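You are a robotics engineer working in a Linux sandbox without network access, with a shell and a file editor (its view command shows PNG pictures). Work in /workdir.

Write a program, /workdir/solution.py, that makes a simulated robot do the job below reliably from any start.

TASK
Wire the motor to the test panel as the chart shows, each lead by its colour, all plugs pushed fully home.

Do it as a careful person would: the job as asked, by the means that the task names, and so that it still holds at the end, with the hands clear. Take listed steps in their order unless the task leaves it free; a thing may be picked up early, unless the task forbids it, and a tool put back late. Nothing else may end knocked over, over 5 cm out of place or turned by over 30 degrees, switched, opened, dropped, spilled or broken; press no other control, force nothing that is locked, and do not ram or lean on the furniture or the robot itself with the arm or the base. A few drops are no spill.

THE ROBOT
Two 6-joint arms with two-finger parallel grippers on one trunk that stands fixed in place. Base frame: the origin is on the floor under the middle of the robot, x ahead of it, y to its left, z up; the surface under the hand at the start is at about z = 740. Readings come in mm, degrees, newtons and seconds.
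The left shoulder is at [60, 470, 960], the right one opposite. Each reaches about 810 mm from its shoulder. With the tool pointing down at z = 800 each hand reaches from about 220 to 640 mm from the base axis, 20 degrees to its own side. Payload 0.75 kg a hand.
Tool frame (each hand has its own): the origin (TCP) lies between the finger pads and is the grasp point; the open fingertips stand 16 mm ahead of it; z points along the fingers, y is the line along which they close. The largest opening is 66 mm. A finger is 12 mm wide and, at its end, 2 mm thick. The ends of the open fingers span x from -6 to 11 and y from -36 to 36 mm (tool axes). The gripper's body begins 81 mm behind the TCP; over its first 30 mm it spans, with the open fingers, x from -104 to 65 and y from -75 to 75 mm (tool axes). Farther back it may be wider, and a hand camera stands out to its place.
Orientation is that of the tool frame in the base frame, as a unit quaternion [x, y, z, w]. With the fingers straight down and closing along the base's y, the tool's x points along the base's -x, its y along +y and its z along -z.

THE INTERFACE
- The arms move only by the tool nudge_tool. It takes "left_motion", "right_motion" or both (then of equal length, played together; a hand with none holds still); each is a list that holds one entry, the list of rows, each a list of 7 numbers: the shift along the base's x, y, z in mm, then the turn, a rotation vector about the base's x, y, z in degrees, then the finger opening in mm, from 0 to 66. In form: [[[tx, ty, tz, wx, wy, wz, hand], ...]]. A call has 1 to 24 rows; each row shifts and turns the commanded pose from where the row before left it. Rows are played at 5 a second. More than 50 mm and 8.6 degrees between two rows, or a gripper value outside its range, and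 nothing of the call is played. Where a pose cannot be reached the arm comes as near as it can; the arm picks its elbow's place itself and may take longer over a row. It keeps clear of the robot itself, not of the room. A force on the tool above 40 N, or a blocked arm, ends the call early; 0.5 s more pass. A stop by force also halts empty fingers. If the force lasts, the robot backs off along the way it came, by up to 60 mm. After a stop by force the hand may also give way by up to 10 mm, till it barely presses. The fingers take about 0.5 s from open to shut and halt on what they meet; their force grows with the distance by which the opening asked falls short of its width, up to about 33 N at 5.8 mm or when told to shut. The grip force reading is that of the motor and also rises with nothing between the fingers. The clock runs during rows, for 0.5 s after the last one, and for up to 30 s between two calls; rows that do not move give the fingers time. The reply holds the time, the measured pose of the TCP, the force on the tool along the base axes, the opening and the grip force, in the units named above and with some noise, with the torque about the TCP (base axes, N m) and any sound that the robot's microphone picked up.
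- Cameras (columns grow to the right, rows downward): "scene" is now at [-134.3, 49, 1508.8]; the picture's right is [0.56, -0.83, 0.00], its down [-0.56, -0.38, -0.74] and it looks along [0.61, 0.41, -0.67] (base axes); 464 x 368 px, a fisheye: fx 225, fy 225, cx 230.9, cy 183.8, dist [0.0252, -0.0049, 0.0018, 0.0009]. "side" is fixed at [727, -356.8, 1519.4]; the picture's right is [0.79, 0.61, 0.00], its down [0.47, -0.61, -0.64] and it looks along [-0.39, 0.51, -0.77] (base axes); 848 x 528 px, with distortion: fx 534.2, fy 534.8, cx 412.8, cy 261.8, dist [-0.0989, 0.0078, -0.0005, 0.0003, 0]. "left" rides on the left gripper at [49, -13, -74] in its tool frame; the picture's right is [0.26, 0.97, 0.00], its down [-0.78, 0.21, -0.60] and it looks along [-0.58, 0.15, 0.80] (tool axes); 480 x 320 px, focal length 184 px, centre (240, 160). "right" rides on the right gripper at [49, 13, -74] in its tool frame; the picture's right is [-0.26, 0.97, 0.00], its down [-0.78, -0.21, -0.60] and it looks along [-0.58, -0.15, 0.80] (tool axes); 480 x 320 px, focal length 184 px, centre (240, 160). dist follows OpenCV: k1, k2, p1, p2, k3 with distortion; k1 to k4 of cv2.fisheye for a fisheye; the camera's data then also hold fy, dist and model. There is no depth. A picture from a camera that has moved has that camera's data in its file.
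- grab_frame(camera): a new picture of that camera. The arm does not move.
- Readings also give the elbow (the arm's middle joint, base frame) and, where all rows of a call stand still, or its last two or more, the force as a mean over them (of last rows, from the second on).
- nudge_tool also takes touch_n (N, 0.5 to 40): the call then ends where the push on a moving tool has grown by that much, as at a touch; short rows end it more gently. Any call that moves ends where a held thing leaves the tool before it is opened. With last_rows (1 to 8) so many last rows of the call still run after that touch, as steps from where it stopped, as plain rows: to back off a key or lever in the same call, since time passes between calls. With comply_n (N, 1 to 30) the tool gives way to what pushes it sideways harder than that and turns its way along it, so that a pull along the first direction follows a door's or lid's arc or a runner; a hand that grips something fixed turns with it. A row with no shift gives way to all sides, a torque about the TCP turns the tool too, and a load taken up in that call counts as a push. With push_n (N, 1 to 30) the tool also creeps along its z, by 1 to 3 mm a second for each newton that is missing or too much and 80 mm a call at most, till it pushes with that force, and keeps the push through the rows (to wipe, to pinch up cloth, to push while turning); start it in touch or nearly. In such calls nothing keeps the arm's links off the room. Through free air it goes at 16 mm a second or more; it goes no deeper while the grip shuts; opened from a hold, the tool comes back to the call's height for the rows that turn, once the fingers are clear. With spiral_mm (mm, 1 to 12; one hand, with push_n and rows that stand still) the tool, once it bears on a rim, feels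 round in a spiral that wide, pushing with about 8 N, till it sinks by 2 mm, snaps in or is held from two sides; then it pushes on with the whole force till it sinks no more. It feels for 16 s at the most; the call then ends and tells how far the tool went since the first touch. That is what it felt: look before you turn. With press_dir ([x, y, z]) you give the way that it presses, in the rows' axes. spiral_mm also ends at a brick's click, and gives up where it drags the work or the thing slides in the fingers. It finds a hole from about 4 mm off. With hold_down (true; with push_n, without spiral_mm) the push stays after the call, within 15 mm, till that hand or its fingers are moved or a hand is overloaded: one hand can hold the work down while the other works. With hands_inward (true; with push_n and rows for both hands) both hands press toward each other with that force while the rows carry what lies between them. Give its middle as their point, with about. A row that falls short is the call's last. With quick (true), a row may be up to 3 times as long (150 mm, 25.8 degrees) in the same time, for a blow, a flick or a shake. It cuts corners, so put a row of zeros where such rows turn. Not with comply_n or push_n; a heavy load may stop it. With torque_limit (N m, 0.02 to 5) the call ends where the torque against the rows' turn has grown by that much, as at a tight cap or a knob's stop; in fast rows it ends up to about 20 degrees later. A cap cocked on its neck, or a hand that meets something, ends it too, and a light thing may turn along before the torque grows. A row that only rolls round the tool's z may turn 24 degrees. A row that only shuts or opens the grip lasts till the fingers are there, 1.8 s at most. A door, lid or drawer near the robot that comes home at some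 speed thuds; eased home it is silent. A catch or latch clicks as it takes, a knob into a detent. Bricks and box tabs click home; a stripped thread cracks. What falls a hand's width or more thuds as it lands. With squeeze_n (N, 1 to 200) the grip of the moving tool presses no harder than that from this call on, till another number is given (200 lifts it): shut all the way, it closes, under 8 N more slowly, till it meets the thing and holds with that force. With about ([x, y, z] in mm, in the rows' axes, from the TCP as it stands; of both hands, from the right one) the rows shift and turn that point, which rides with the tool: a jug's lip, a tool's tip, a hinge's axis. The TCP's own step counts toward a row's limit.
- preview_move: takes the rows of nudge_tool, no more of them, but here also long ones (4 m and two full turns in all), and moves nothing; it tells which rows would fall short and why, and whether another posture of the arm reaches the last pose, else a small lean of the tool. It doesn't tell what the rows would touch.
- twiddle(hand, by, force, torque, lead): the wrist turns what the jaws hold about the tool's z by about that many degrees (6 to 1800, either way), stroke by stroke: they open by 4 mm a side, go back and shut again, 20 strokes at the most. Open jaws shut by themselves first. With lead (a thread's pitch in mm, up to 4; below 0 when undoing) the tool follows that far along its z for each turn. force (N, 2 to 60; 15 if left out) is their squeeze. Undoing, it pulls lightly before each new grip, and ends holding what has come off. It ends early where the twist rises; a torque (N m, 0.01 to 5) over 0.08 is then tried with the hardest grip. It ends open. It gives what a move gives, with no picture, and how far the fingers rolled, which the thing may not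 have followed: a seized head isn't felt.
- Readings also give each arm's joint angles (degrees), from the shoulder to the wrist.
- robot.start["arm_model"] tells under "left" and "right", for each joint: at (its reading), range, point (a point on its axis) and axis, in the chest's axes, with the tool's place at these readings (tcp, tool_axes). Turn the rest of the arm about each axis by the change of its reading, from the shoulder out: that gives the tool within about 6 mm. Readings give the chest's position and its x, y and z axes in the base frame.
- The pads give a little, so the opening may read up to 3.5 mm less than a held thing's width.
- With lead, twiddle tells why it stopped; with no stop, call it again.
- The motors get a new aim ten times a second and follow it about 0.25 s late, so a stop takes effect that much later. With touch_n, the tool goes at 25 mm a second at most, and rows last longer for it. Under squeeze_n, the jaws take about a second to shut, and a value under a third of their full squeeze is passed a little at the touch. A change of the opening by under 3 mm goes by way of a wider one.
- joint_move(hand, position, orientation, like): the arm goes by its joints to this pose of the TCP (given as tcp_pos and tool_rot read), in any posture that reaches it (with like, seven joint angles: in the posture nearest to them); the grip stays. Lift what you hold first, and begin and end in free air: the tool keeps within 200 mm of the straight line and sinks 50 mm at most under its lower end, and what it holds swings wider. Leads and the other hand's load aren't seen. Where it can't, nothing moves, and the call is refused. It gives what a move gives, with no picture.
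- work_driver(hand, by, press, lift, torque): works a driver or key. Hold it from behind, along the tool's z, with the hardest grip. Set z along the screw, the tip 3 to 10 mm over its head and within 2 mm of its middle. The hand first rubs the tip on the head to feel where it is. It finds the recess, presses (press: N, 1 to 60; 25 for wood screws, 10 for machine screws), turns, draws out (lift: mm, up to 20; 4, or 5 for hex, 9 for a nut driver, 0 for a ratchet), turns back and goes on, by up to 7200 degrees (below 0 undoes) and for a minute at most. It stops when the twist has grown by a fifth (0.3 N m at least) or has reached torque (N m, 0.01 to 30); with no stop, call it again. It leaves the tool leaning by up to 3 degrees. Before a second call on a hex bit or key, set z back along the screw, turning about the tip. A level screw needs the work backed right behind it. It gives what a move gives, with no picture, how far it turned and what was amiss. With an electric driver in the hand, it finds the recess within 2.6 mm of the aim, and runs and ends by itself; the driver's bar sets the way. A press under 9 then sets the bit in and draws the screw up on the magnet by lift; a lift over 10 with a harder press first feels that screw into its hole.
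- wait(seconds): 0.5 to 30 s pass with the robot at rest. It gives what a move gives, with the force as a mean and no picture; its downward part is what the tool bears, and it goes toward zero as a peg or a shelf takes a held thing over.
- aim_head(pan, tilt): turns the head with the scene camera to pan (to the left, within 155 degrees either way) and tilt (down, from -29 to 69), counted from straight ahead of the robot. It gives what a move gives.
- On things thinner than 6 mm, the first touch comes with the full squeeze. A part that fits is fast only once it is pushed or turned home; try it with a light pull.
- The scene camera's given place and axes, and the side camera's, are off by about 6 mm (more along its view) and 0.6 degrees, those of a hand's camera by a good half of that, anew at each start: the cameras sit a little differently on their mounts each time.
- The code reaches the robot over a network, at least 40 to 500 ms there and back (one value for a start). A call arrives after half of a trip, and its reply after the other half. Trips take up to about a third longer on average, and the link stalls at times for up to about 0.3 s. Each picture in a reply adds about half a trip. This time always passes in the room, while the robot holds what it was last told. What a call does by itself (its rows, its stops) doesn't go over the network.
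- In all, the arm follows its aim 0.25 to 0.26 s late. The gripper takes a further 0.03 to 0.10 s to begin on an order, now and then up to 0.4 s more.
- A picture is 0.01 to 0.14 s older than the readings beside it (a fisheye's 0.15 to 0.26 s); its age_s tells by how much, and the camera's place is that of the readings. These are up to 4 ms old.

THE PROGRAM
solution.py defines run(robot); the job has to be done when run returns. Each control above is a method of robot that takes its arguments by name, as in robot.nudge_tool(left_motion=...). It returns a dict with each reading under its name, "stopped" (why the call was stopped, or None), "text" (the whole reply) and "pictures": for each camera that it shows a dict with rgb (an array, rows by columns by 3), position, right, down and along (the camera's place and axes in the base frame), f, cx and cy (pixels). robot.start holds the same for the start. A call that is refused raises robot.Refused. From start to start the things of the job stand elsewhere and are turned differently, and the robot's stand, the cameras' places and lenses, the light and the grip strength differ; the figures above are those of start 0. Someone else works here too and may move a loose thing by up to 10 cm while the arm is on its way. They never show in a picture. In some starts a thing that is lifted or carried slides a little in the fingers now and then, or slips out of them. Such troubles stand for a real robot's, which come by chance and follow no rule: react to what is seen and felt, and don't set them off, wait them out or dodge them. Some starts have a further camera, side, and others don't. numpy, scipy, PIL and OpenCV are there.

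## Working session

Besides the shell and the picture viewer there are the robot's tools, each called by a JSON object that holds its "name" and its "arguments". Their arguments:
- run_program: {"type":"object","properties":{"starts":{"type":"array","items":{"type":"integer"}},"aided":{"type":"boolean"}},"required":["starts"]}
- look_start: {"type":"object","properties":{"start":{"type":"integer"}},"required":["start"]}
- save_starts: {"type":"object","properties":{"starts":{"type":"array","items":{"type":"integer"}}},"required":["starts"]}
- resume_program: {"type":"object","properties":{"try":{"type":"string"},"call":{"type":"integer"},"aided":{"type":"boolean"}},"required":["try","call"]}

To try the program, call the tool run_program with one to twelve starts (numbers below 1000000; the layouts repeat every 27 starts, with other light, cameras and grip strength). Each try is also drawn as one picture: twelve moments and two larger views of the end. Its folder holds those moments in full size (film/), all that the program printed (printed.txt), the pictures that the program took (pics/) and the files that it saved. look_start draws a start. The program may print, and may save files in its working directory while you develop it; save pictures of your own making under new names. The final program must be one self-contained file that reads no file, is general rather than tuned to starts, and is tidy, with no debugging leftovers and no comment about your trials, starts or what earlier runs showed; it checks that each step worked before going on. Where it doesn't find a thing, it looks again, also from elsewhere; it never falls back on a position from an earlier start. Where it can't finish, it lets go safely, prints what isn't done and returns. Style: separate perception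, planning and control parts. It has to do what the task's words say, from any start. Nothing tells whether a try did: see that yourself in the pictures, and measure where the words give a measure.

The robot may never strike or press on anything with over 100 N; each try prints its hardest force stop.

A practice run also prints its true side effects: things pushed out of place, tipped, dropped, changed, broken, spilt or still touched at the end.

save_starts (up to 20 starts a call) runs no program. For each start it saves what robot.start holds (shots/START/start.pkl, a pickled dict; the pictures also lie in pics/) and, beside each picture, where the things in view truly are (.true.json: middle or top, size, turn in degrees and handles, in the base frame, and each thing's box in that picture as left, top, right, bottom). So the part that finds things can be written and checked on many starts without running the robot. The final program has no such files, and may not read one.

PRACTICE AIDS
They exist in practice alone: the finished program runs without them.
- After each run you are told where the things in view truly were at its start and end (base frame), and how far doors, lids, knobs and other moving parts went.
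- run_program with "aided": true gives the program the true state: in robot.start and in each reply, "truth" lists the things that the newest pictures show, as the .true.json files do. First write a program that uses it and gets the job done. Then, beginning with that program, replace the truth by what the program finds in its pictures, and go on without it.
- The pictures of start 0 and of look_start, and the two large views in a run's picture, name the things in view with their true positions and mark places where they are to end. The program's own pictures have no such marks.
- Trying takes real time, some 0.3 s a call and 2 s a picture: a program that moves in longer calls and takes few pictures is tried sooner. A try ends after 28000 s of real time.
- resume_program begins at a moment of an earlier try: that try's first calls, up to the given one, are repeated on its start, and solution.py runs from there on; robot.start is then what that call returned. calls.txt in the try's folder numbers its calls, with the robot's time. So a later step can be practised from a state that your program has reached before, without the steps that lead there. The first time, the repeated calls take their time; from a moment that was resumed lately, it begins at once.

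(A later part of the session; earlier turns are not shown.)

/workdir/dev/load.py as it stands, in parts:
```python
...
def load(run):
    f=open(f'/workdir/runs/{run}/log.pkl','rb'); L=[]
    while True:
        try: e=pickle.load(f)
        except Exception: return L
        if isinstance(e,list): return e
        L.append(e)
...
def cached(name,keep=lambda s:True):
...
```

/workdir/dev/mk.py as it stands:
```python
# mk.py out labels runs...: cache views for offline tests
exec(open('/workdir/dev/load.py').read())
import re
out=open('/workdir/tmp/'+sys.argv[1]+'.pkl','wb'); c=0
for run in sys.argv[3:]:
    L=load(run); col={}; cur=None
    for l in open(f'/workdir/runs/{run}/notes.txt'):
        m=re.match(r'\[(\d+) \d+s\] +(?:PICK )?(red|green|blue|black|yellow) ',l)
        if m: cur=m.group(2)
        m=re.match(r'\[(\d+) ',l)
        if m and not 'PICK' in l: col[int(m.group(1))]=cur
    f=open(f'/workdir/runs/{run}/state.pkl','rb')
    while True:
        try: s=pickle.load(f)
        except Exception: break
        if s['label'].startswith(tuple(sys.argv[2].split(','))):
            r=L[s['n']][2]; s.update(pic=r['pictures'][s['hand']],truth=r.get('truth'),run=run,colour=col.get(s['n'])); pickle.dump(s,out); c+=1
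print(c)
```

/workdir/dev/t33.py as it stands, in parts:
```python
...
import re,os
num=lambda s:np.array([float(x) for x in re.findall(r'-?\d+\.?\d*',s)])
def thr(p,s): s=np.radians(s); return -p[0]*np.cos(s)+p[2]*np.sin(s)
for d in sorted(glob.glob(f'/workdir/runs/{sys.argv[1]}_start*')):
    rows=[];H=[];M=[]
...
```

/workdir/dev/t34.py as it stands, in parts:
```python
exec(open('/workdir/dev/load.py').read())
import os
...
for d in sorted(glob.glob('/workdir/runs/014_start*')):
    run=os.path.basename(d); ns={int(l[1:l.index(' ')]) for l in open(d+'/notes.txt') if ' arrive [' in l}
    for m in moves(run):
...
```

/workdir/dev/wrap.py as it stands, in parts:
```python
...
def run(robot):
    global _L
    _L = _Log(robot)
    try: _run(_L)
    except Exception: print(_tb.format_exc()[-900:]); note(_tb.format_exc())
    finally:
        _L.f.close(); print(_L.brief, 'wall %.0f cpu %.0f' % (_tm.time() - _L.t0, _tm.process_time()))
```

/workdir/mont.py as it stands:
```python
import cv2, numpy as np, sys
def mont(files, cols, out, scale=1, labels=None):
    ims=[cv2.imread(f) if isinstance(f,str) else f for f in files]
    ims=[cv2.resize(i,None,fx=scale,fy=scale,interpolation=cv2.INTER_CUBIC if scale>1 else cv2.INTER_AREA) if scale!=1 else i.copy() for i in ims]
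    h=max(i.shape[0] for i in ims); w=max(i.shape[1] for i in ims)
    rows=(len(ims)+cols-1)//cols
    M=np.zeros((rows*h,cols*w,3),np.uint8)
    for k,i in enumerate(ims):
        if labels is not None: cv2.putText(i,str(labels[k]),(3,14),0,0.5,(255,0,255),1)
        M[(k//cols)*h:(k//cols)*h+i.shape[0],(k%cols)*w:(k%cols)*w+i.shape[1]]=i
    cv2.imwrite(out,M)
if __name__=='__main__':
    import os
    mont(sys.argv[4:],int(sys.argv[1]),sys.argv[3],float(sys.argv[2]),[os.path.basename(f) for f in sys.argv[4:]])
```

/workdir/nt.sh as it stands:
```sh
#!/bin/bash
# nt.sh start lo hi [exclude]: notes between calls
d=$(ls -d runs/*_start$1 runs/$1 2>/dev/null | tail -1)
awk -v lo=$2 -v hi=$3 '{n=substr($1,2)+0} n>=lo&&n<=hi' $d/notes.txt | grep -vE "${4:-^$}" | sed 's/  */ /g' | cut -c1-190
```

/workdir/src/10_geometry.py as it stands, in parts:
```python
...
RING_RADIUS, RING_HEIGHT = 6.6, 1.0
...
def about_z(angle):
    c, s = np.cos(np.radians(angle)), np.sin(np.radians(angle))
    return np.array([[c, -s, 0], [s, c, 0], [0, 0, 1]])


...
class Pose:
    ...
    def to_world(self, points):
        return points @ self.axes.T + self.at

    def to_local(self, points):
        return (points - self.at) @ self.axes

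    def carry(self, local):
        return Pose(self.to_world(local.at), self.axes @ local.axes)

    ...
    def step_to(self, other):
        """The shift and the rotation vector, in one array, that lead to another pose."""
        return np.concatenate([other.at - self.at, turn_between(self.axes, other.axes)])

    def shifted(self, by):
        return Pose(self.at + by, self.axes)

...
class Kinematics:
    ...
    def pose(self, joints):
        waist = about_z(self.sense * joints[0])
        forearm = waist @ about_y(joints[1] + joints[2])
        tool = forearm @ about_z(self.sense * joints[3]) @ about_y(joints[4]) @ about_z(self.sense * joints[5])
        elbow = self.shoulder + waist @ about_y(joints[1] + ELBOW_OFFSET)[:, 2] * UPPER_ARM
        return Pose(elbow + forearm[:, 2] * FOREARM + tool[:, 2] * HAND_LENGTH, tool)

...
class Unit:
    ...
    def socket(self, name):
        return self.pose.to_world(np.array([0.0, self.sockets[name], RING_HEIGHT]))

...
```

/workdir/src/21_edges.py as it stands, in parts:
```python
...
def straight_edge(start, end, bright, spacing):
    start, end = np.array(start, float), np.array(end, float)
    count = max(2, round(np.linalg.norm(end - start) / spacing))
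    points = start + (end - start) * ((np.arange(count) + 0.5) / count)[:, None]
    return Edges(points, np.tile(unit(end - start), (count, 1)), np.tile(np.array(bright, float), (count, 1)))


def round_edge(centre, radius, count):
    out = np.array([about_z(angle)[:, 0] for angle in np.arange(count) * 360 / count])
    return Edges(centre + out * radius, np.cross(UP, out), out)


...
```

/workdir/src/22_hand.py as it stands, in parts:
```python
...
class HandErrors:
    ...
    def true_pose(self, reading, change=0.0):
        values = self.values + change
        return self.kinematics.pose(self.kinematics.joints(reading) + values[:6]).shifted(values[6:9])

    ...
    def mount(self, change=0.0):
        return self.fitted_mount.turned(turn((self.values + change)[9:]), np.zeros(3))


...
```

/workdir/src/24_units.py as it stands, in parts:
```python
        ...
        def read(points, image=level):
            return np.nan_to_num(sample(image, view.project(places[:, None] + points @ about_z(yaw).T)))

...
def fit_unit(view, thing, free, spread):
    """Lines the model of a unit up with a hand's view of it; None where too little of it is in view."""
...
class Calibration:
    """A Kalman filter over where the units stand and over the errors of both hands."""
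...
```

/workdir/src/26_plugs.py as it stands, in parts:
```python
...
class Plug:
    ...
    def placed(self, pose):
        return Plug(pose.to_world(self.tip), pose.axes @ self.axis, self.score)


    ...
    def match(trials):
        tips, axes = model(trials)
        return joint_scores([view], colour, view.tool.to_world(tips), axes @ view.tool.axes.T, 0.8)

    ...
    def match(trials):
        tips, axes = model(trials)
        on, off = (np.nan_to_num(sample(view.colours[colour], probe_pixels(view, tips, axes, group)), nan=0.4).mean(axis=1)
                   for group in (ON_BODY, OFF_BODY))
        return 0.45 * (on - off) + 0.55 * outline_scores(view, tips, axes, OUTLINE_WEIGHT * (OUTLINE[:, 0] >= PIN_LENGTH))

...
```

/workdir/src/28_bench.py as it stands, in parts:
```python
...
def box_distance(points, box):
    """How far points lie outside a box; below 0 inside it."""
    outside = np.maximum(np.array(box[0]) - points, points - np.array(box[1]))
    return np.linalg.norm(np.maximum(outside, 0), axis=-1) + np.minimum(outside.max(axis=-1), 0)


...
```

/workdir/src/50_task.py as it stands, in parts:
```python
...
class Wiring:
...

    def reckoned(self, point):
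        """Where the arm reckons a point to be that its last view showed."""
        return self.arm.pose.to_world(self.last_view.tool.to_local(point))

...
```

```bash
cd /workdir && grep -l "spiral\|push_n" dev/*.py bak/*/* runs/*/solution.py 2>/dev/null; grep -n "spiral\|push_n" dev/*.py | head; ./nt.sh 014_start3 172 200 'fit|arrive'; echo; ./nt.sh 014_start5 160 180 'fit|arrive'
```

```text
runs/007_start0/solution.py
[172 294s] hold w 10.7 tip [28.6 -0.8 35.5] slant 50.0->51.1 along 0.6 across 1.1 sc 0.72 true [454. 83. 766.] tilt 89 err [ 8.1 -3.8 -1.7]
[172 294s] insert LAMP OUT -179.8060445896951
[175 302s] hold w 10.6 tip [29. -0.1 33.9] slant 51.1->50.7 along -0.7 across -1.5 sc 0.55 true [603. -91. 826.] tilt 2 err [ 1.8 3.3 -1. ]
[175 302s] miss [ 8. -9.2 13. ] tilt 2.7
[177 306s] hold w 10.6 tip [29.1 -0.1 33.9] slant 50.7->51.0 along 0.0 across -0.0 sc 0.69 true [ 610. -100. 825.] tilt 0 err [ 1.6 2.3 -1. ]
[177 306s] miss [ 0.8 0.6 12. ] tilt 1.4
[178 308s] move [ 0. 0. -4. 0.] at [ 0.4 -0.1 4.6] F [-1. -0.1 2.5] true [ 610. -100. 818.] 1
[179 309s] move [-0.2 0. 3. 0. ] at [-0.3 -0.4 -1.3] F [ 0.4 -2.6 3.8] true [ 610. -100. 812.] 1
[180 310s] move [-0.2 0. 6. 1. ] at [-0.5 -0.5 -1.6] F [6.9 3.8 7.6] true [ 610. -100. 811.] 1
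[180 310s] RIM blue LAMP OUT
[181 314s] move [ 0. 0. -8. 0.] at [ 2.6 1.2 -3.6] F [-7.4 -5.9 -7.5] true [ 608. -101. 810.] 3
[183 316s] hold w 10.7 tip [28.2 0.6 34.9] slant 51.0->49.2 along -0.0 across 1.3 sc 0.67 true [607. -96. 825.] tilt 4 err [ 2.4 2.5 -0.7]
[183 316s] miss [ 1.5 -4.5 12.3] tilt 2.2
[184 318s] move [ 0. 0. -4. 0.] at [0.6 0.1 4.2] F [9. 8.8 2.5] true [ 609. -100. 817.] 2
[185 320s] move [-0.2 -0. 3. 0. ] at [-0.2 0. -1.2] F [-1.7 -1.9 3.1] true [ 610. -100. 812.] 2
[186 321s] move [-0.2 -0. 6. 1. ] at [-0.4 -0. -1.5] F [5.8 4.6 6.4] true [ 610. -100. 812.] 2
[186 321s] RIM blue LAMP OUT
[187 325s] move [ 0. 0. -8. 0.] at [ 2.6 0.8 -1.7] F [-1.3 -0.1 -5.1] true [ 608. -100. 812.] 4
[189 327s] hold w 10.7 tip [26.6 0.4 36.9] slant 49.2->45.1 along 0.1 across 2.6 sc 0.69 true [609. -98. 827.] tilt 4 err [ 1.9 2.9 -1.1]
[189 327s] miss [-1. -2.2 14. ] tilt 4.0
[190 329s] move [ 2. 0. -4. 0.] at [1.8 1.3 3.7] F [9.8 8.3 1.7] true [ 608. -101. 817.] 1
[191 331s] move [ 2.1 -0.5 3. 0. ] at [ 1.7 0.3 -1.1] F [-1.7 -2.1 3. ] true [ 608. -100. 812.] 0
[192 332s] move [ 2.1 -0.5 6. 1. ] at [ 1.2 0.2 -1.7] F [7.5 6.7 6.8] true [ 609. -100. 812.] 1
[192 332s] RIM blue LAMP OUT
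[193 336s] move [ 2. 0. -8. 0.] at [ 4.6 2.6 -0.8] F [-3. -1.6 -3.8] true [ 606. -102. 813.] 1
[195 338s] hold w 10.6 tip [26.1 0.3 37.4] slant 45.1->43.8 along -0.0 across 0.7 sc 0.65 true [607. -97. 825.] tilt 2 err [ 2.6 2.1 -1. ]
[195 338s] miss [ 1.6 -2.3 12. ] tilt 1.3
[196 340s] move [-2. 0. -4. 0.] at [-1.7 0.8 2.9] F [10.2 8.4 3. ] true [ 612. -101. 816.] 0
[197 342s] move [-2.1 -0.3 3. 0. ] at [-3.4 0.1 -0.4] F [10.1 9.6 4.1] true [ 613. -100. 813.] 0
[198 343s] move [-2.1 -0.3 6. 1. ] at [-4.2 -0.4 -0.4] F [ 0.2 -0.3 7.5] true [ 614. -100. 813.] 1
[198 343s] RIM blue LAMP OUT
[199 347s] move [-2. 0. -8. 0.] at [ 0.9 1. -1.5] F [ 0.2 0.6 -4.6] true [ 610. -101. 812.] 1

[162 251s] hold w 10.5 tip [28.4 -0. 33.1] slant 52.8->51.8 along -0.5 across -1.4 sc 0.64 true [452. -44. 820.] tilt 1 err [ 5.8 2.4 -1.2]
[162 251s] miss [ 8.9 -2.4 6.8] tilt 1.2
[164 254s] hold w 10.5 tip [28.4 -0. 33.1] slant 51.8->51.7 along -0.0 across 0.1 sc 0.66 true [459. -49. 825.] tilt 1 err [ 5.9 2.5 -0.9]
[164 254s] miss [ 0.6 -0.6 12.1] tilt 0.2
[165 255s] move [ 0. 0. -4. 0.] at [ 0.9 -0.3 4.5] F [ 1.5 10.5 2.2] true [460. -49. 818.] 1
[166 256s] move [-0.4 0.1 3. 0. ] at [ 0.3 -1.4 -1.3] F [1.7 2.7 3.8] true [461. -48. 812.] 1
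[167 257s] move [-0.4 0.1 6. 1. ] at [-0.4 -0.8 -1.8] F [2.6 9.6 6.1] true [461. -49. 812.] 1
[167 257s] RIM blue LAMP OUT
[168 260s] move [ 0. 0. -8. 0.] at [0.3 1.4 3. ] F [ -0.7 -10.5 -4.2] true [460. -51. 817.] 1
[170 262s] hold w 10.5 tip [28.4 -0. 33.1] slant 51.7->51.8 along -0.0 across -0.1 sc 0.69 true [457. -45. 825.] tilt 1 err [ 5.7 2.4 -0.6]
[170 262s] miss [ 4.2 -3.7 12.4] tilt 0.1
[171 264s] move [ 0. 0. -4. 0.] at [0.3 0.3 4.4] F [-0.2 -0.7 1.8] true [460. -50. 818.] 1
[172 266s] move [-0.1 -0.1 3. 0. ] at [-0. -0.3 -1.9] F [ 2.3 11.2 3.5] true [461. -50. 812.] 1
[173 267s] move [-0.1 -0.1 6. 1. ] at [-0.4 -0.8 -2.1] F [3. 3.5 9.4] true [461. -49. 811.] 1
[173 267s] RIM blue LAMP OUT
[174 270s] move [ 0. 0. -8. 0.] at [0.7 2. 4.1] F [ -1.1 -10.4 -4.7] true [459. -51. 818.] 1
[176 272s] hold w 10.5 tip [28.4 0.5 33.1] slant 51.8->51.0 along 0.0 across 0.0 sc 0.67 true [456. -48. 825.] tilt 1 err [ 5.5 3.1 -1.4]
[176 272s] miss [ 4.1 -1.4 11.6] tilt 1.2
[177 274s] move [ 2. 0. -4. 0.] at [ 2.5 -0.4 4.8] F [1.7 8.7 3.3] true [458. -49. 818.] 0
[178 276s] move [1.8 0.1 3. 0. ] at [ 2.2 -0.3 -1. ] F [3.1 9.7 2.5] true [459. -49. 812.] 0
[179 277s] move [1.8 0.1 6. 1. ] at [ 1.2 -1. -1.8] F [0.7 0.5 4.5] true [460. -49. 812.] 0
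[179 277s] RIM blue LAMP OUT
[180 280s] move [ 2. 0. -8. 0.] at [1.6 3.6 3.4] F [-0.6 -4.3 -4.5] true [458. -52. 817.] 1
```

```bash
cd /workdir && cat > dev/t36.py <<'EOF'
# where the pin stalled or entered, against the socket as it showed when seated
exec(open('/workdir/dev/load.py').read())
import re
num=lambda s:np.array([float(x) for x in re.findall(r'-?\d+\.?\d*',s)])
for d in sorted(glob.glob(f'/workdir/runs/{sys.argv[1]}_start*')):
    L=[l for l in open(d+'/notes.txt') if ']' in l]
    seat={}
    for l in L:
        m=re.search(r'standing ([A-Z ]+) rise.*true (.*)',l)
        if m and num(m.group(2))[2]<798 and num(m.group(2))[2]>790: seat[m.group(1)]=num(m.group(2))
    M=[]
    for l in L:
        b=l[l.index(']')+1:].strip()
        if b.startswith('insert'): s=re.match(r'insert ([A-Z ]+) ',b).group(1); hd=(num(b).tolist() or [0])[-1]
        if b.startswith('miss'): M=[]
        if b.startswith('move'): M.append(num(b))
        if b.startswith('RIM') and s in seat:
            m=M[-1]; print(d[-1],l.split()[0],s,'told',m[:3],'at',m[4:7],'F',m[7:10],'true off',((m[10:13]-seat[s][:3])@about_z(hd)).round(0),m[13])
EOF
python3 dev/t36.py 014
```

```text
0 [74 SUPPLY LIVE told [ 0.  -0.2  6. ] at [-0.8  0.5 -1.8] F [ 7.5 -3.3  5.4] true off [ 0.  1. 16.] 3.0
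0 [172 FIELD OUT told [0.3 0.2 6. ] at [-1.1 -0.6 -1. ] F [ 4.1  2.2 10.7] true off [-1. -1. 17.] 5.0
2 [76 AMMETER IN told [-0.1  0.2  6. ] at [-1.5 -0.4 -1.8] F [ 4.4  4.4 11.8] true off [-1. -0. 16.] 1.0
2 [201 ROTOR OUT told [-0.5 -0.5  6. ] at [-0.8 -1.4 -1.7] F [3.6 9.9 7.5] true off [-1. -1. 17.] 2.0
2 [207 ROTOR OUT told [-0.3 -0.8  6. ] at [-0.1 -1.5 -1.7] F [1.8 4.6 7.8] true off [-1. -1. 16.] 0.0
2 [399 FIELD IN told [-0.6 -0.2  6. ] at [-1.4  0.3 -1.4] F [2.6 1.7 7.2] true off [-1.  0. 17.] 2.0
3 [49 AMMETER IN told [0.1 0.4 6. ] at [-1.4  0.3 -1.8] F [ 5.  -2.9  7.4] true off [-1. -2. 16.] 1.0
3 [180 LAMP OUT told [-0.2  0.   6. ] at [-0.5 -0.5 -1.6] F [6.9 3.8 7.6] true off [ 0.  0. 16.] 1.0
3 [186 LAMP OUT told [-0.2 -0.   6. ] at [-0.4 -0.  -1.5] F [5.8 4.6 6.4] true off [ 0.  0. 17.] 2.0
3 [192 LAMP OUT told [ 2.1 -0.5  6. ] at [ 1.2  0.2 -1.7] F [7.5 6.7 6.8] true off [ 1. -0. 17.] 1.0
3 [198 LAMP OUT told [-2.1 -0.3  6. ] at [-4.2 -0.4 -0.4] F [ 0.2 -0.3  7.5] true off [-4.  0. 18.] 1.0
3 [204 LAMP OUT told [-0.2  2.1  6. ] at [-0.9  0.4 -1.8] F [ 0.1 -1.7  8. ] true off [-1.  1. 17.] 1.0
3 [210 LAMP OUT told [-0.2 -2.1  6. ] at [-1.4 -2.4 -1.4] F [-2.9 -3.4 11.1] true off [-1. -2. 17.] 1.0
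3 [216 LAMP OUT told [ 3.7 -0.4  6. ] at [ 2.2 -1.4 -0.4] F [-1.8 -2.2  4.5] true off [ 3. -1. 18.] 1.0
3 [222 LAMP OUT told [-3.9  0.1  6. ] at [-4.9 -0.4 -0.3] F [7.7 7.4 4.1] true off [-4.  0. 18.] 1.0
3 [253 LAMP OUT told [-0.7 -0.2  6. ] at [-2.2 -0.1 -2.1] F [3.5 2.4 5. ] true off [-2.  0. 16.] 5.0
3 [292 ROTOR OUT told [-0.1  0.   6. ] at [-0.5 -0.7 -2.1] F [2.6 0.1 5.3] true off [-1. -0. 16.] 1.0
3 [298 ROTOR OUT told [-0.  -0.2  6. ] at [-0.6 -0.7 -1.1] F [ 5.9  6.1 10.8] true off [-1. -0. 17.] 1.0
4 [73 SUPPLY LIVE told [ 0.1 -0.2  6. ] at [-0.   0.4 -1.7] F [ 4.9 -1.4  7.2] true off [-1.  0. 16.] 1.0
4 [390 FIELD IN told [-0.  0.  6.] at [-2.   0.9 -1.7] F [ 1.1 -1.7  6.7] true off [-0.  1. 17.] 1.0
5 [167 LAMP OUT told [-0.4  0.1  6. ] at [-0.4 -0.8 -1.8] F [2.6 9.6 6.1] true off [-1. -1. 16.] 1.0
5 [173 LAMP OUT told [-0.1 -0.1  6. ] at [-0.4 -0.8 -2.1] F [3.  3.5 9.4] true off [-1. -1. 15.] 1.0
5 [179 LAMP OUT told [1.8 0.1 6. ] at [ 1.2 -1.  -1.8] F [0.7 0.5 4.5] true off [ 0. -1. 16.] 0.0
5 [185 LAMP OUT told [-1.9 -0.3  6. ] at [-3.7 -2.6 -0.5] F [1.4 9.5 7. ] true off [-3. -2. 17.] 1.0
5 [191 LAMP OUT told [-0.2  1.9  6. ] at [-0.4  0.8 -2. ] F [3.1 8.1 4.6] true off [-0.  1. 16.] 1.0
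5 [197 LAMP OUT told [ 0.3 -2.   6. ] at [-1.3 -3.1 -0.7] F [1.1 1.8 6.7] true off [-1. -3. 17.] 1.0
5 [203 LAMP OUT told [4.2 0.1 6. ] at [ 3.3 -0.3 -0.7] F [2.4 9.8 6.7] true off [ 3.  0. 17.] 1.0
5 [209 LAMP OUT told [-4.   0.2  6. ] at [-5.6 -0.4 -0.8] F [ 0.8 -3.   7.8] true off [-5. -1. 17.] 1.0
5 [268 ROTOR OUT told [ 0.1 -0.3  6. ] at [-1.6 -0.5 -0.5] F [ 1.8 -0.4  7.8] true off [-3. -2. 18.] 8.0
5 [276 ROTOR OUT told [-0.4  0.1  6. ] at [-0.9 -0.6 -1.8] F [5.1 7.  7.2] true off [-1. -1. 16.] 1.0
5 [349 SUPPLY NEUTRAL told [-0.3 -0.3  6. ] at [-0.5 -0.1 -1.3] F [9.2 4.3 7.2] true off [ 0.  0. 17.] 3.0
6 [136 FIELD OUT told [0.1 0.7 6. ] at [-0.9  0.2 -2.2] F [4.8 1.8 7.8] true off [-1.  1. 17.] 1.0
6 [143 FIELD OUT told [-0.1  0.7 10. ] at [-1.7 -0.6 -2.5] F [ 7.6  3.2 12.6] true off [-1.  0. 17.] 1.0
6 [150 FIELD OUT told [ 1.7  0.6 10. ] at [ 0.9 -0.3 -5. ] F [-0.2 -0.4  4.7] true off [ 1.  1. 14.] 1.0
6 [399 SUPPLY NEUTRAL told [-0.5  1.2  6. ] at [-0.5  0.3 -1.4] F [ 2.3 -3.1  6.2] true off [-1.  0. 17.] 1.0
6 [405 SUPPLY NEUTRAL told [0.4 1.  6. ] at [-2.6 -0.5 -0.2] F [ 2.3 -4.5  7.8] true off [-4. -1. 18.] 1.0
7 [262 SUPPLY NEUTRAL told [ 0.3 -0.9 10. ] at [-0.3 -0.5 -5.5] F [4.3 0.9 8.3] true off [ 1.  0. 13.] 1.0
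```

```bash
cd /workdir && grep -n "spiral\|push_n" runs/007_start0/solution.py; cat runs/007_start0/printed.txt | cut -c1-250 | tail -30
```

```text
97:        r=b.line(h,b.cmd[h][0],rest=2,push_n=15,spiral_mm=5,press_dir=[0,0,-1]); extra(r); show(b.pic(h)); b.pic('side')
1 left t 48.8 wall 4.2 p [486.8 411.9 821.4] err [-5.5 -1.9 -4.5] [0.2 1.  0.1] F [-6.2, -1.4, 3.7] w 10.3 33.0 q [  -4.    21.   132.4  121.3   31.  -148.8]  []
    [([507.0, 404.0, 827.0], 4), ([451.0, 398.0, 759.0], 48)]
3 left t 50.2 wall 3.3 p [486.7 411.8 808.4] err [-5.6 -2.  -3.5] [0.2 0.9 0. ] F [-4.8, 0.0, 4.0] w 10.3 32.9 q [  -4.    23.6  132.3  124.7   32.4 -152.8]  []
    [([507.0, 405.0, 814.0], 4), ([452.0, 395.0, 759.0], 48)]
6 left t 52.1 wall 3.6 p [488.3 413.2 805. ] err [-4.  -0.6  5.1] [-0.2  0.8  0.4] F [1.4, 0.6, -1.2] w 10.4 33.1 q [  -4.3   24.4  132.1  125.6   33.1 -153.5] stopped in row 5 (left hand): the force on the tool changed by as much as was asked; the c
    {'stopped': "stopped in row 5 (left hand): the force on the tool changed by as much as was asked; the commanded pose now lies on the row's line, as far along as the tool got", 'stopped in row 5 (left hand)': "the force on the tool changed by as m
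    [([509.0, 406.0, 811.0], 4), ([451.0, 392.0, 760.0], 48)]
8 left t 70.2 wall 47.8 p [487.6 413.3 796.6] err [-0.7  0.1 -8.4] [-0.2 -1.9 -1.5] F [-8.4, 5.2, 18.6] w 10.3 33.5 q [  -5.1   26.9  132.2  127.7   36.8 -158.7]  []
    {'stopped': None, 'the left tool went since the first touch': [-1.4, 0.8, -0.7]}
    [([508.0, 407.0, 804.0], 7), ([445.0, 391.0, 768.0], 60)]
```

```bash
cd /workdir && cat pk.py; for s in 0 2 6 5; do grep -B3 -A3 "PUSHED.*False" runs/014_start$s/notes.txt | grep -E "move|standing|PUSHED" | sed 's/  */ /g' | tail -3; grep -B40 "PUSHED.*False" runs/014_start$s/notes.txt | grep "hold w" | tail -1 | sed 's/  */ /g'; done
```

```text
# pk.py mode run:n,n run:n ... : chosen annotated views (nearest at or before n); mode f (full) | c (crop) | z (zoomed crop) | s; capital = no outlines
import sys,pickle,cv2,numpy as np,glob
from mont import mont
mode=sys.argv[1]; ims=[];lab=[]
for a in sys.argv[2:]:
    r,ns=a.split(':'); run=glob.glob('runs/*'+r)[-1] if '_' in r else sorted(glob.glob('runs/*_start'+r))[-1]
    f=open(run+'/shown.pkl','rb'); S=[]
    while True:
        try: S.append(pickle.load(f))
        except Exception: break
    for m in ns.split(','):
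        n,l,j,L=[s for s in S if s[0]<=int(m)][-1]; k=2 if mode in 'zZ' else 1
        im=cv2.resize(cv2.imdecode(j,1),None,fx=k,fy=k,interpolation=cv2.INTER_CUBIC)
        for u in L*mode.islower():
            if np.abs(u).max()<3000: cv2.polylines(im,[np.round(((u+.5)*k-.5)*8).astype('i4')],True,(255,0,255),1,cv2.LINE_AA,3)
        ims.append(im[10*k:190*k,150*k:330*k] if mode in 'zcZC' else im); lab.append(f'{r[-2:]}:{n} {l}')
mont(ims,min(len(ims),{'z':4,'c':8,'f':3}.get(mode.lower(),4)),'tmp/a.png',.75 if mode in 'sS' else 1,lab)
[324 540s] move [ 3.1 3. 19.6 22. ] at [ 0.3 -1.3 -19.1] F [-18.3 7.6 20.1] true [508. 101. 797.] 5
[327 543s] PUSHED left yellow LAMP IN False
[328 543s] standing LAMP IN rise 2.1 tilt 3 sc 0.76 true [510. 100. 797.] 0
[310 524s] hold w 10.7 tip [24.1 2. 39.2] slant 50.9->50.0 along 0.1 across 0.5 sc 0.60 true [508. 100. 823.] tilt 3 err [-2.1 4. -1.9]
[260 427s] move [ 0. 0.8 21.7 22. ] at [ 0.6 -0.1 -19.4] F [-2.6 0.7 23.3] true [460. 50. 797.] 1
[263 431s] PUSHED left yellow LAMP IN False
[264 431s] standing LAMP IN rise 3.5 tilt 1 sc 0.68 true [460. 50. 798.] 0
[246 408s] hold w 10.6 tip [28.1 0.4 35.6] slant 47.9->51.3 along -0.0 across -2.8 sc 0.50 true [459. 50. 821.] tilt 4 err [ 0.6 1.8 -1.8]
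[371 600s] move [ 0.9 0.5 18.1 22. ] at [ 0.4 0.2 -15.7] F [-8.7 3.7 22. ] true [558. 101. 799.] 5
[374 603s] PUSHED left yellow LAMP IN False
[375 603s] standing LAMP IN rise 4.2 tilt 1 sc 0.69 true [560. 100. 799.] 0
[358 584s] hold w 10.8 tip [29.6 0.4 38. ] slant 49.8->49.6 along -0.1 across -0.1 sc 0.66 true [557. 101. 824.] tilt 2 err [-1.2 3.2 -1.6]
[556 857s] move [-0.6 0.2 17.7 22. ] at [ 0.8 -0.2 -15.1] F [-3.2 0.8 29.6] true [ 473. -269. 797.] 0
[559 860s] PUSHED right blue FIELD IN False
[560 860s] standing FIELD IN rise 2.6 tilt 2 sc 0.65 true [ 473. -269. 798.] 0
[545 844s] hold w 10.5 tip [24.1 -0.1 26.8] slant 54.8->53.0 along -1.0 across -1.8 sc 0.51 true [ 471. -268. 827.] tilt 2 err [ 8.6 1.1 -0.9]
```

```bash
cd /workdir && python3 pk.py F 2:246,264 0:310,328 5:545,560
```

```text
(no output)
```

View /workdir/tmp/a.png

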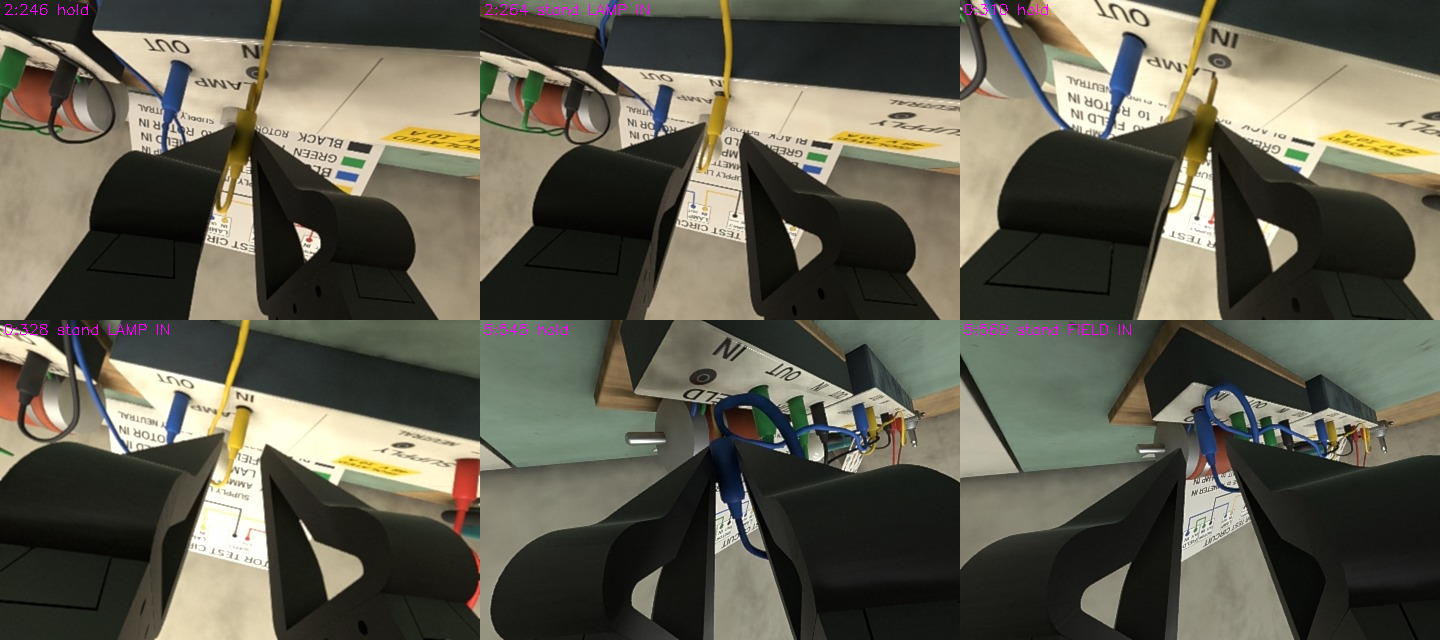

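```bash
cd /workdir && cat > dev/t37.py <<'EOF'
# capture window: reckoned offset at the touch, for entries and stalls
exec(open('/workdir/dev/load.py').read())
import re
num=lambda s:np.array([float(x) for x in re.findall(r'-?\d+\.?\d*',s)])
R=[]
for d in sorted(glob.glob(f'/workdir/runs/{sys.argv[1]}_start*')):
    L=[l for l in open(d+'/notes.txt') if ']' in l]
    seat={}
    for l in L:
        m=re.search(r'standing ([A-Z ]+) rise.*true (.*)',l)
        if m and num(m.group(2))[2]<799 and num(m.group(2))[2]>790: seat[m.group(1)]=num(m.group(2))
    M=[]
    for l in L:
        b=l[l.index(']')+1:].strip()
        if b.startswith('insert'): s=re.match(r'insert ([A-Z ]+) ',b).group(1); hd=(num(b).tolist() or [0])[-1]
        if b.startswith('miss'): M=[]
        if b.startswith('move'): M.append(num(b))
        if b.startswith(('RIM','PUSHED')) and s in seat:
            m=M[1]; e=np.mean([((m[10:13]-seat[s][:3])@about_z(hd))[:2]-m[4:6] for m in M[:3]],axis=0)
            R.append((b[0]=='P',*m[4:7],*e))
R=np.array(R)
for k,name in ((1,'x'),(2,'y')):
    for v,lab in ((R[:,k],'reckoned'),(R[:,k]+R[:,k+3],'true')):
        print(name,lab,[(lo,int(R[(v>=lo)&(v<lo+.5),0].sum()),int(((v>=lo)&(v<lo+.5)).sum())) for lo in np.arange(-2.5,2.5,.5).tolist()])
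print('err mean sd',R[:,4:].mean(0),R[:,4:].std(0))
EOF
python3 dev/t37.py 014; python3 dev/t33.py 014 | awk '{print $6}' | sort | uniq -c | sort -rn | head -30 | tr '\n' ' '; python3 dev/t33.py 014 | grep -E ',-?(22|30) '
```

```text
x reckoned [(-2.5, 1, 1), (-2.0, 0, 1), (-1.5, 0, 1), (-1.0, 7, 16), (-0.5, 14, 22), (0.0, 25, 32), (0.5, 18, 20), (1.0, 6, 6), (1.5, 3, 4), (2.0, 0, 1)]
x true [(-2.5, 1, 2), (-2.0, 0, 0), (-1.5, 2, 6), (-1.0, 8, 14), (-0.5, 15, 24), (0.0, 15, 20), (0.5, 14, 15), (1.0, 12, 13), (1.5, 7, 9), (2.0, 1, 1)]
y reckoned [(-2.5, 0, 1), (-2.0, 0, 0), (-1.5, 0, 2), (-1.0, 8, 11), (-0.5, 27, 39), (0.0, 24, 35), (0.5, 9, 14), (1.0, 7, 7), (1.5, 0, 1), (2.0, 0, 1)]
y true [(-2.5, 0, 1), (-2.0, 0, 2), (-1.5, 1, 2), (-1.0, 7, 11), (-0.5, 16, 24), (0.0, 37, 48), (0.5, 5, 10), (1.0, 7, 9), (1.5, 1, 1), (2.0, 1, 3)]
err mean sd [0.04 0.09] [0.71 0.41]
     33 50,0       7 50,12       5 62,0       4 62,12       4 56,0       3 56,-12       3 50,-12       2 OUT       2 62,-22       2 56,12       2 56,-22       2 50,-45       2 50,-30       1 LIVE       1 IN       1 62,22       1 56,22       1 56,-30       1 50,45       1 50,30       1 50,15       1 50,-15 0 358 l bla T 56,22 beh 3 w 10.2 prior 12.0 vis 16.0 16.8 sc 0.62 err [0.2 0.2] tilt 2 n 6 F 11 rim 0
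1 147 r gre T 56,-30 beh 0 w 10.6 prior 5.4 vis 5.2 4.4 sc 0.63 err [ 0.2 -0.4] tilt 1 n 7 F 16 rim 0
2 318 l bla T 62,22 beh 4 w 10.4 prior 12.6 vis 15.3 15.9 sc 0.62 err [-1.4 -0. ] tilt 2 n 7 F 14 rim 0
4 87 l red T 50,-30 beh 2 w 10.4 prior 6.2 vis 3.1 3.3 sc 0.65 err [ 0.  -0.2] tilt 0 n 7 F 9 rim 1
4 155 r gre T 50,30 beh 0 w 10.7 prior 5.3 vis 3.9 5.5 sc 0.67 err [-0.3  0.2] tilt 2 n 9 F 12 rim 0
5 53 l red T 56,-22 beh 4 w 10.5 prior 13.1 vis 13.5 13.9 sc 0.64 err [ 0.3 -0.6] tilt 2 n 8 F 15 rim 0
5 290 r bla T 62,-22 beh 3 w 10.5 prior 10.7 vis 12.9 12.5 sc 0.53 err [-0.6 -0.4] tilt 0 n 7 F 9 rim 2
6 85 l red T 62,-22 beh 4 w 10.8 prior 12.3 vis 14.6 16.0 sc 0.69 err [0.6 0.3] tilt 2 n 8 F 15 rim 0
6 418 l bla T 56,-22 beh 3 w 10.5 prior 8.8 vis 14.1 14.0 sc 0.62 err [-1.5 -0.7] tilt 1 n 6 F 11 rim 2
7 83 l red T 50,-30 beh -0 w 10.4 prior 4.5 vis 5.3 5.5 sc 0.64 err [0.2 0.3] tilt 1 n 8 F 12 rim 0
```

```bash
cd /workdir && cat > dev/t38.py <<'EOF'
exec(open('/workdir/dev/load.py').read())
rng=np.random.default_rng(0)
def edges_with(k):
    def unit_edges(thing, eye, free):
        (front, right, floor), (rear, left, _) = thing.deck
        f=k(box_distance(thing.pose.to_local(eye),thing.deck))
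        edges = (straight_edge((front, left, 0), (front, right, 0), (1, 0, 0), 5*f)
             + straight_edge((rear, left, 0), (rear, right, 0), (-1, 0, 0), 12)
             + straight_edge((front, left, 0), (rear, left, 0), (0, -1, 0), 6*f)
             + straight_edge((front, right, 0), (rear, right, 0), (0, 1, 0), 6*f))
        rings = [round_edge(np.array([0.0, y, RING_HEIGHT]), RING_RADIUS, 20) for name, y in thing.sockets.items() if name in free]
        return sum(rings, edges).placed(thing.pose), len(edges.points)
    return unit_edges
for v in cached('h14',lambda s:s['label']=='hold'):
    b=v.bench; tip=v.plugs[0].tip; name=min(b.motor.sockets,key=lambda n:np.linalg.norm(b.socket(n)-tip))
    if np.linalg.norm(b.socket(name)-tip)>40: continue
    cal=Calibration(); errors=cal.errors[v.hand]; c0=errors.true_pose(v.reading).carry(errors.mount())
    be=np.array([c0.step_to(errors.true_pose(v.reading, n).carry(errors.mount(n))) * 10 for n in np.eye(12) / 10]).T
    noise = be[:, :6] * cal.PLAY ** 2 @ be[:, :6].T + np.diag(np.square([0.9, 0.9, 0.6, 0.15, 0.15, 0.3]))
    out=[]
    for k in (lambda d:1,lambda d:min(1,d/220)):
        unit_edges=edges_with(k); f=fit_unit(v,b.motor,b.free_sockets,noise)
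        out.append('None' if not f else '%d/%d r%.1f %s'%(f.support,f.in_view,f.rings.get(name,-1),(f.camera.to_world(v.camera.to_local(b.socket(name)))-b.socket(name)).round(1)))
    p=b.motor.pose; w=[]
    for i in range(3):
        b.motor.pose=p.shifted(about_z(rng.uniform(0,360))[:,0]*rng.uniform(20,80)); f=fit_unit(v,b.motor,b.free_sockets,noise)
        w.append('-' if not f else '%d/%d r%.1f'%(f.support,f.in_view,f.rings.get(name,-1)))
    print(v.run[-1],v.n,name,*out,'|',*w)
EOF
python3 dev/mk.py h14 hold 014_start0 014_start2 014_start4 014_start5 014_start6 && python3 dev/t38.py | awk 'NR%2==0' | cut -c1-170
```

```text
232
0 165 FIELD OUT 74/130 r0.7 [-0.  0.  0.] 133/204 r0.7 [ 0.1  0.  -0.1] | - - 23/186 r0.2
0 169 FIELD OUT 74/127 r0.8 [ 0. -0.  0.] 130/207 r0.8 [ 0.3 -0.  -0.2] | 7/105 r0.1 20/187 r0.2 7/72 r0.1
0 251 ROTOR OUT 71/110 r0.8 [-0.1  0.   0.1] 117/174 r0.7 [-0.1  0.   0.1] | 9/159 r0.2 16/144 r0.1 4/109 r0.1
0 278 ROTOR OUT 76/110 r0.8 [-0.2  0.1  0.1] 133/184 r0.8 [-0.2  0.1  0.1] | 13/96 r0.0 - 66/134 r0.1
2 110 ROTOR IN 91/135 r0.5 [-0.  0. -0.] 128/182 r0.5 [ 0.  0. -0.] | 10/123 r0.2 - 65/186 r0.0
2 196 ROTOR OUT 74/110 r0.6 [-0.1  0.   0.1] 130/192 r0.5 [-0.2  0.1  0.1] | 18/146 r0.0 13/149 r0.1 6/51 r0.2
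2 204 ROTOR OUT 76/106 r0.6 [-0.1  0.   0.1] 120/172 r0.5 [-0.1  0.   0. ] | 24/146 r0.2 18/152 r0.1 -
2 366 FIELD IN 29/44 r0.7 [-0.4 -0.2 -0.7] 40/57 r0.7 [-0.3 -0.2 -0.8] | 6/112 r0.0 13/114 r0.0 10/110 r0.1
2 370 FIELD IN None None | 5/84 r0.0 - -
2 402 FIELD IN 31/50 r0.6 [ 0.3 -0.3 -0.4] 44/70 r0.6 [ 0.2 -0.3 -0.4] | 12/149 r0.0 23/141 r0.1 16/146 r0.0
2 406 FIELD IN 25/40 r0.5 [ 0.1 -0.4  0.1] 29/49 r0.5 [ 0.1 -0.4  0.1] | 9/127 r0.1 11/128 r0.0 -
4 106 ROTOR IN 88/134 r0.7 [ 0. -0. -0.] 127/183 r0.6 [-0. -0. -0.] | 17/188 r0.2 - 23/203 r0.0
4 142 FIELD OUT 51/78 r0.6 [-0.  0.  0.] 80/113 r0.5 [ 0.  0. -0.] | 10/153 r0.1 15/141 r0.1 19/64 r-1.0
4 325 FIELD IN 41/59 r0.8 [-0.2 -0.   0.2] 57/87 r0.8 [-0.3 -0.1  0.3] | - 24/102 r0.0 9/58 r0.0
4 329 FIELD IN 57/90 r0.6 [-0.1 -0.1  0.1] 118/172 r0.6 [ 0. -0. -0.] | 8/130 r0.0 - 9/123 r0.0
4 356 FIELD IN 35/49 r0.8 [ 0.2 -0.1  0.2] 53/73 r0.7 [ 0.2 -0.   0.2] | - - 7/62 r0.3
4 360 FIELD IN 29/37 r0.8 [ 0.2 -0.2  0.4] 38/48 r0.8 [ 0.1 -0.2  0.4] | 9/79 r0.1 - 2/51 r0.0
4 387 FIELD IN 57/90 r0.7 [-0.1 -0.   0.1] 120/174 r0.7 [ 0. -0.  0.] | 14/140 r0.3 11/121 r0.1 13/133 r0.1
5 103 FIELD OUT 83/128 r0.6 [0. 0. 0.] 120/176 r0.5 [-0.  0. -0.] | 14/208 r0.1 17/194 r0.0 15/65 r-1.0
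5 263 ROTOR OUT 67/101 r0.6 [-0.2 -0.1  0.1] 127/179 r0.6 [-0.3  0.1  0.2] | 24/156 r0.1 8/145 r0.0 -
5 271 ROTOR OUT 58/94 r0.6 [-0.1 -0.   0.1] 105/162 r0.5 [-0.1 -0.   0. ] | 2/47 r0.0 14/143 r0.1 9/42 r-1.0
5 279 ROTOR OUT 71/102 r0.6 [-0.1 -0.   0. ] 126/172 r0.6 [-0.1  0.1  0.1] | 10/92 r0.0 19/165 r0.1 22/170 r0.0
5 416 FIELD IN None 28/40 r0.5 [-0.3 -1.7 -0.3] | 6/70 r0.0 7/52 r0.0 6/109 r0.0
5 443 FIELD IN 31/48 r0.6 [-0.3 -0.9 -0.2] 48/69 r0.5 [-0.4 -0.9 -0.2] | 16/125 r0.0 10/134 r0.0 -
5 447 FIELD IN None None | - 7/61 r0.1 -
5 477 FIELD IN 26/38 r0.6 [-0.4 -0.7 -0.3] 41/55 r0.5 [-0.5 -0.6 -0.2] | - 11/68 r0.0 5/41 r0.1
5 506 FIELD IN 22/40 r0.5 [-0.3 -0.9 -0.5] 42/64 r0.5 [-0.3 -0.8 -0.4] | - - 15/87 r0.1
5 510 FIELD IN None None | 3/54 r0.2 - -
6 104 ROTOR IN 70/122 r0.6 [-0.  0.  0.] 103/167 r0.5 [ 0.1 -0.  -0.1] | 7/64 r0.1 8/72 r0.1 26/180 r0.0
6 133 FIELD OUT 42/78 r0.4 [ 0.1 -0.  -0. ] 74/118 r0.4 [ 0.  0. -0.] | 11/136 r0.2 - 9/83 r-1.0
6 146 FIELD OUT 43/75 r0.5 [ 0. -0. -0.] 74/111 r0.5 [-0.1  0.   0. ] | 7/49 r-1.0 17/158 r0.3 4/42 r-1.0
6 155 FIELD OUT 53/77 r0.5 [ 0. -0. -0.] 82/111 r0.5 [-0.1  0.   0.1] | 6/44 r-1.0 18/143 r0.3 15/154 r0.3
6 251 ROTOR OUT 72/110 r0.7 [-0.  0.  0.] 120/174 r0.7 [ 0.  0. -0.] | 16/140 r0.2 13/148 r0.1 62/157 r0.0
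6 307 ROTOR OUT 61/89 r0.4 [-0. -0.  0.] 96/133 r0.4 [-0. -0.  0.] | 14/162 r0.0 6/73 r-1.0 15/137 r0.0
6 486 FIELD IN 27/43 r0.4 [ 1.  -0.6  0.4] 41/61 r0.4 [ 1.  -0.6  0.4] | 16/125 r0.3 11/105 r0.0 3/50 r0.1
6 490 FIELD IN None None | - 9/54 r0.2 -
6 519 FIELD IN None 23/34 r-1.0 [ 0.4 -0.5  0.5] | - - 11/94 r0.0
6 547 FIELD IN 29/46 r0.5 [1.  0.  0.2] 44/67 r0.4 [0.9 0.  0.3] | 1/60 r0.0 4/62 r0.1 -
6 551 FIELD IN None 25/40 r0.4 [0.5 0.2 0.8] | 4/41 r0.1 8/69 r0.1 7/42 r0.3
6 631 ROTOR OUT 60/90 r0.7 [-0.2  0.1  0.2] 113/165 r0.6 [-0.2  0.1  0.1] | 11/112 r0.2 54/135 r0.4 87/175 r0.1
```

```bash
cd /workdir && python3 pk.py s 2:366,370,402 4:356,329 5:416,443 6:486; grep -h "insert FIELD IN" runs/014_start*/notes.txt | awk '{printf "%d ", $NF}'
```

```text
0 193 169 189 189 -153 -183 -143 178 169 159 169 229 0 -175 -165 -175 -125 -185 
```

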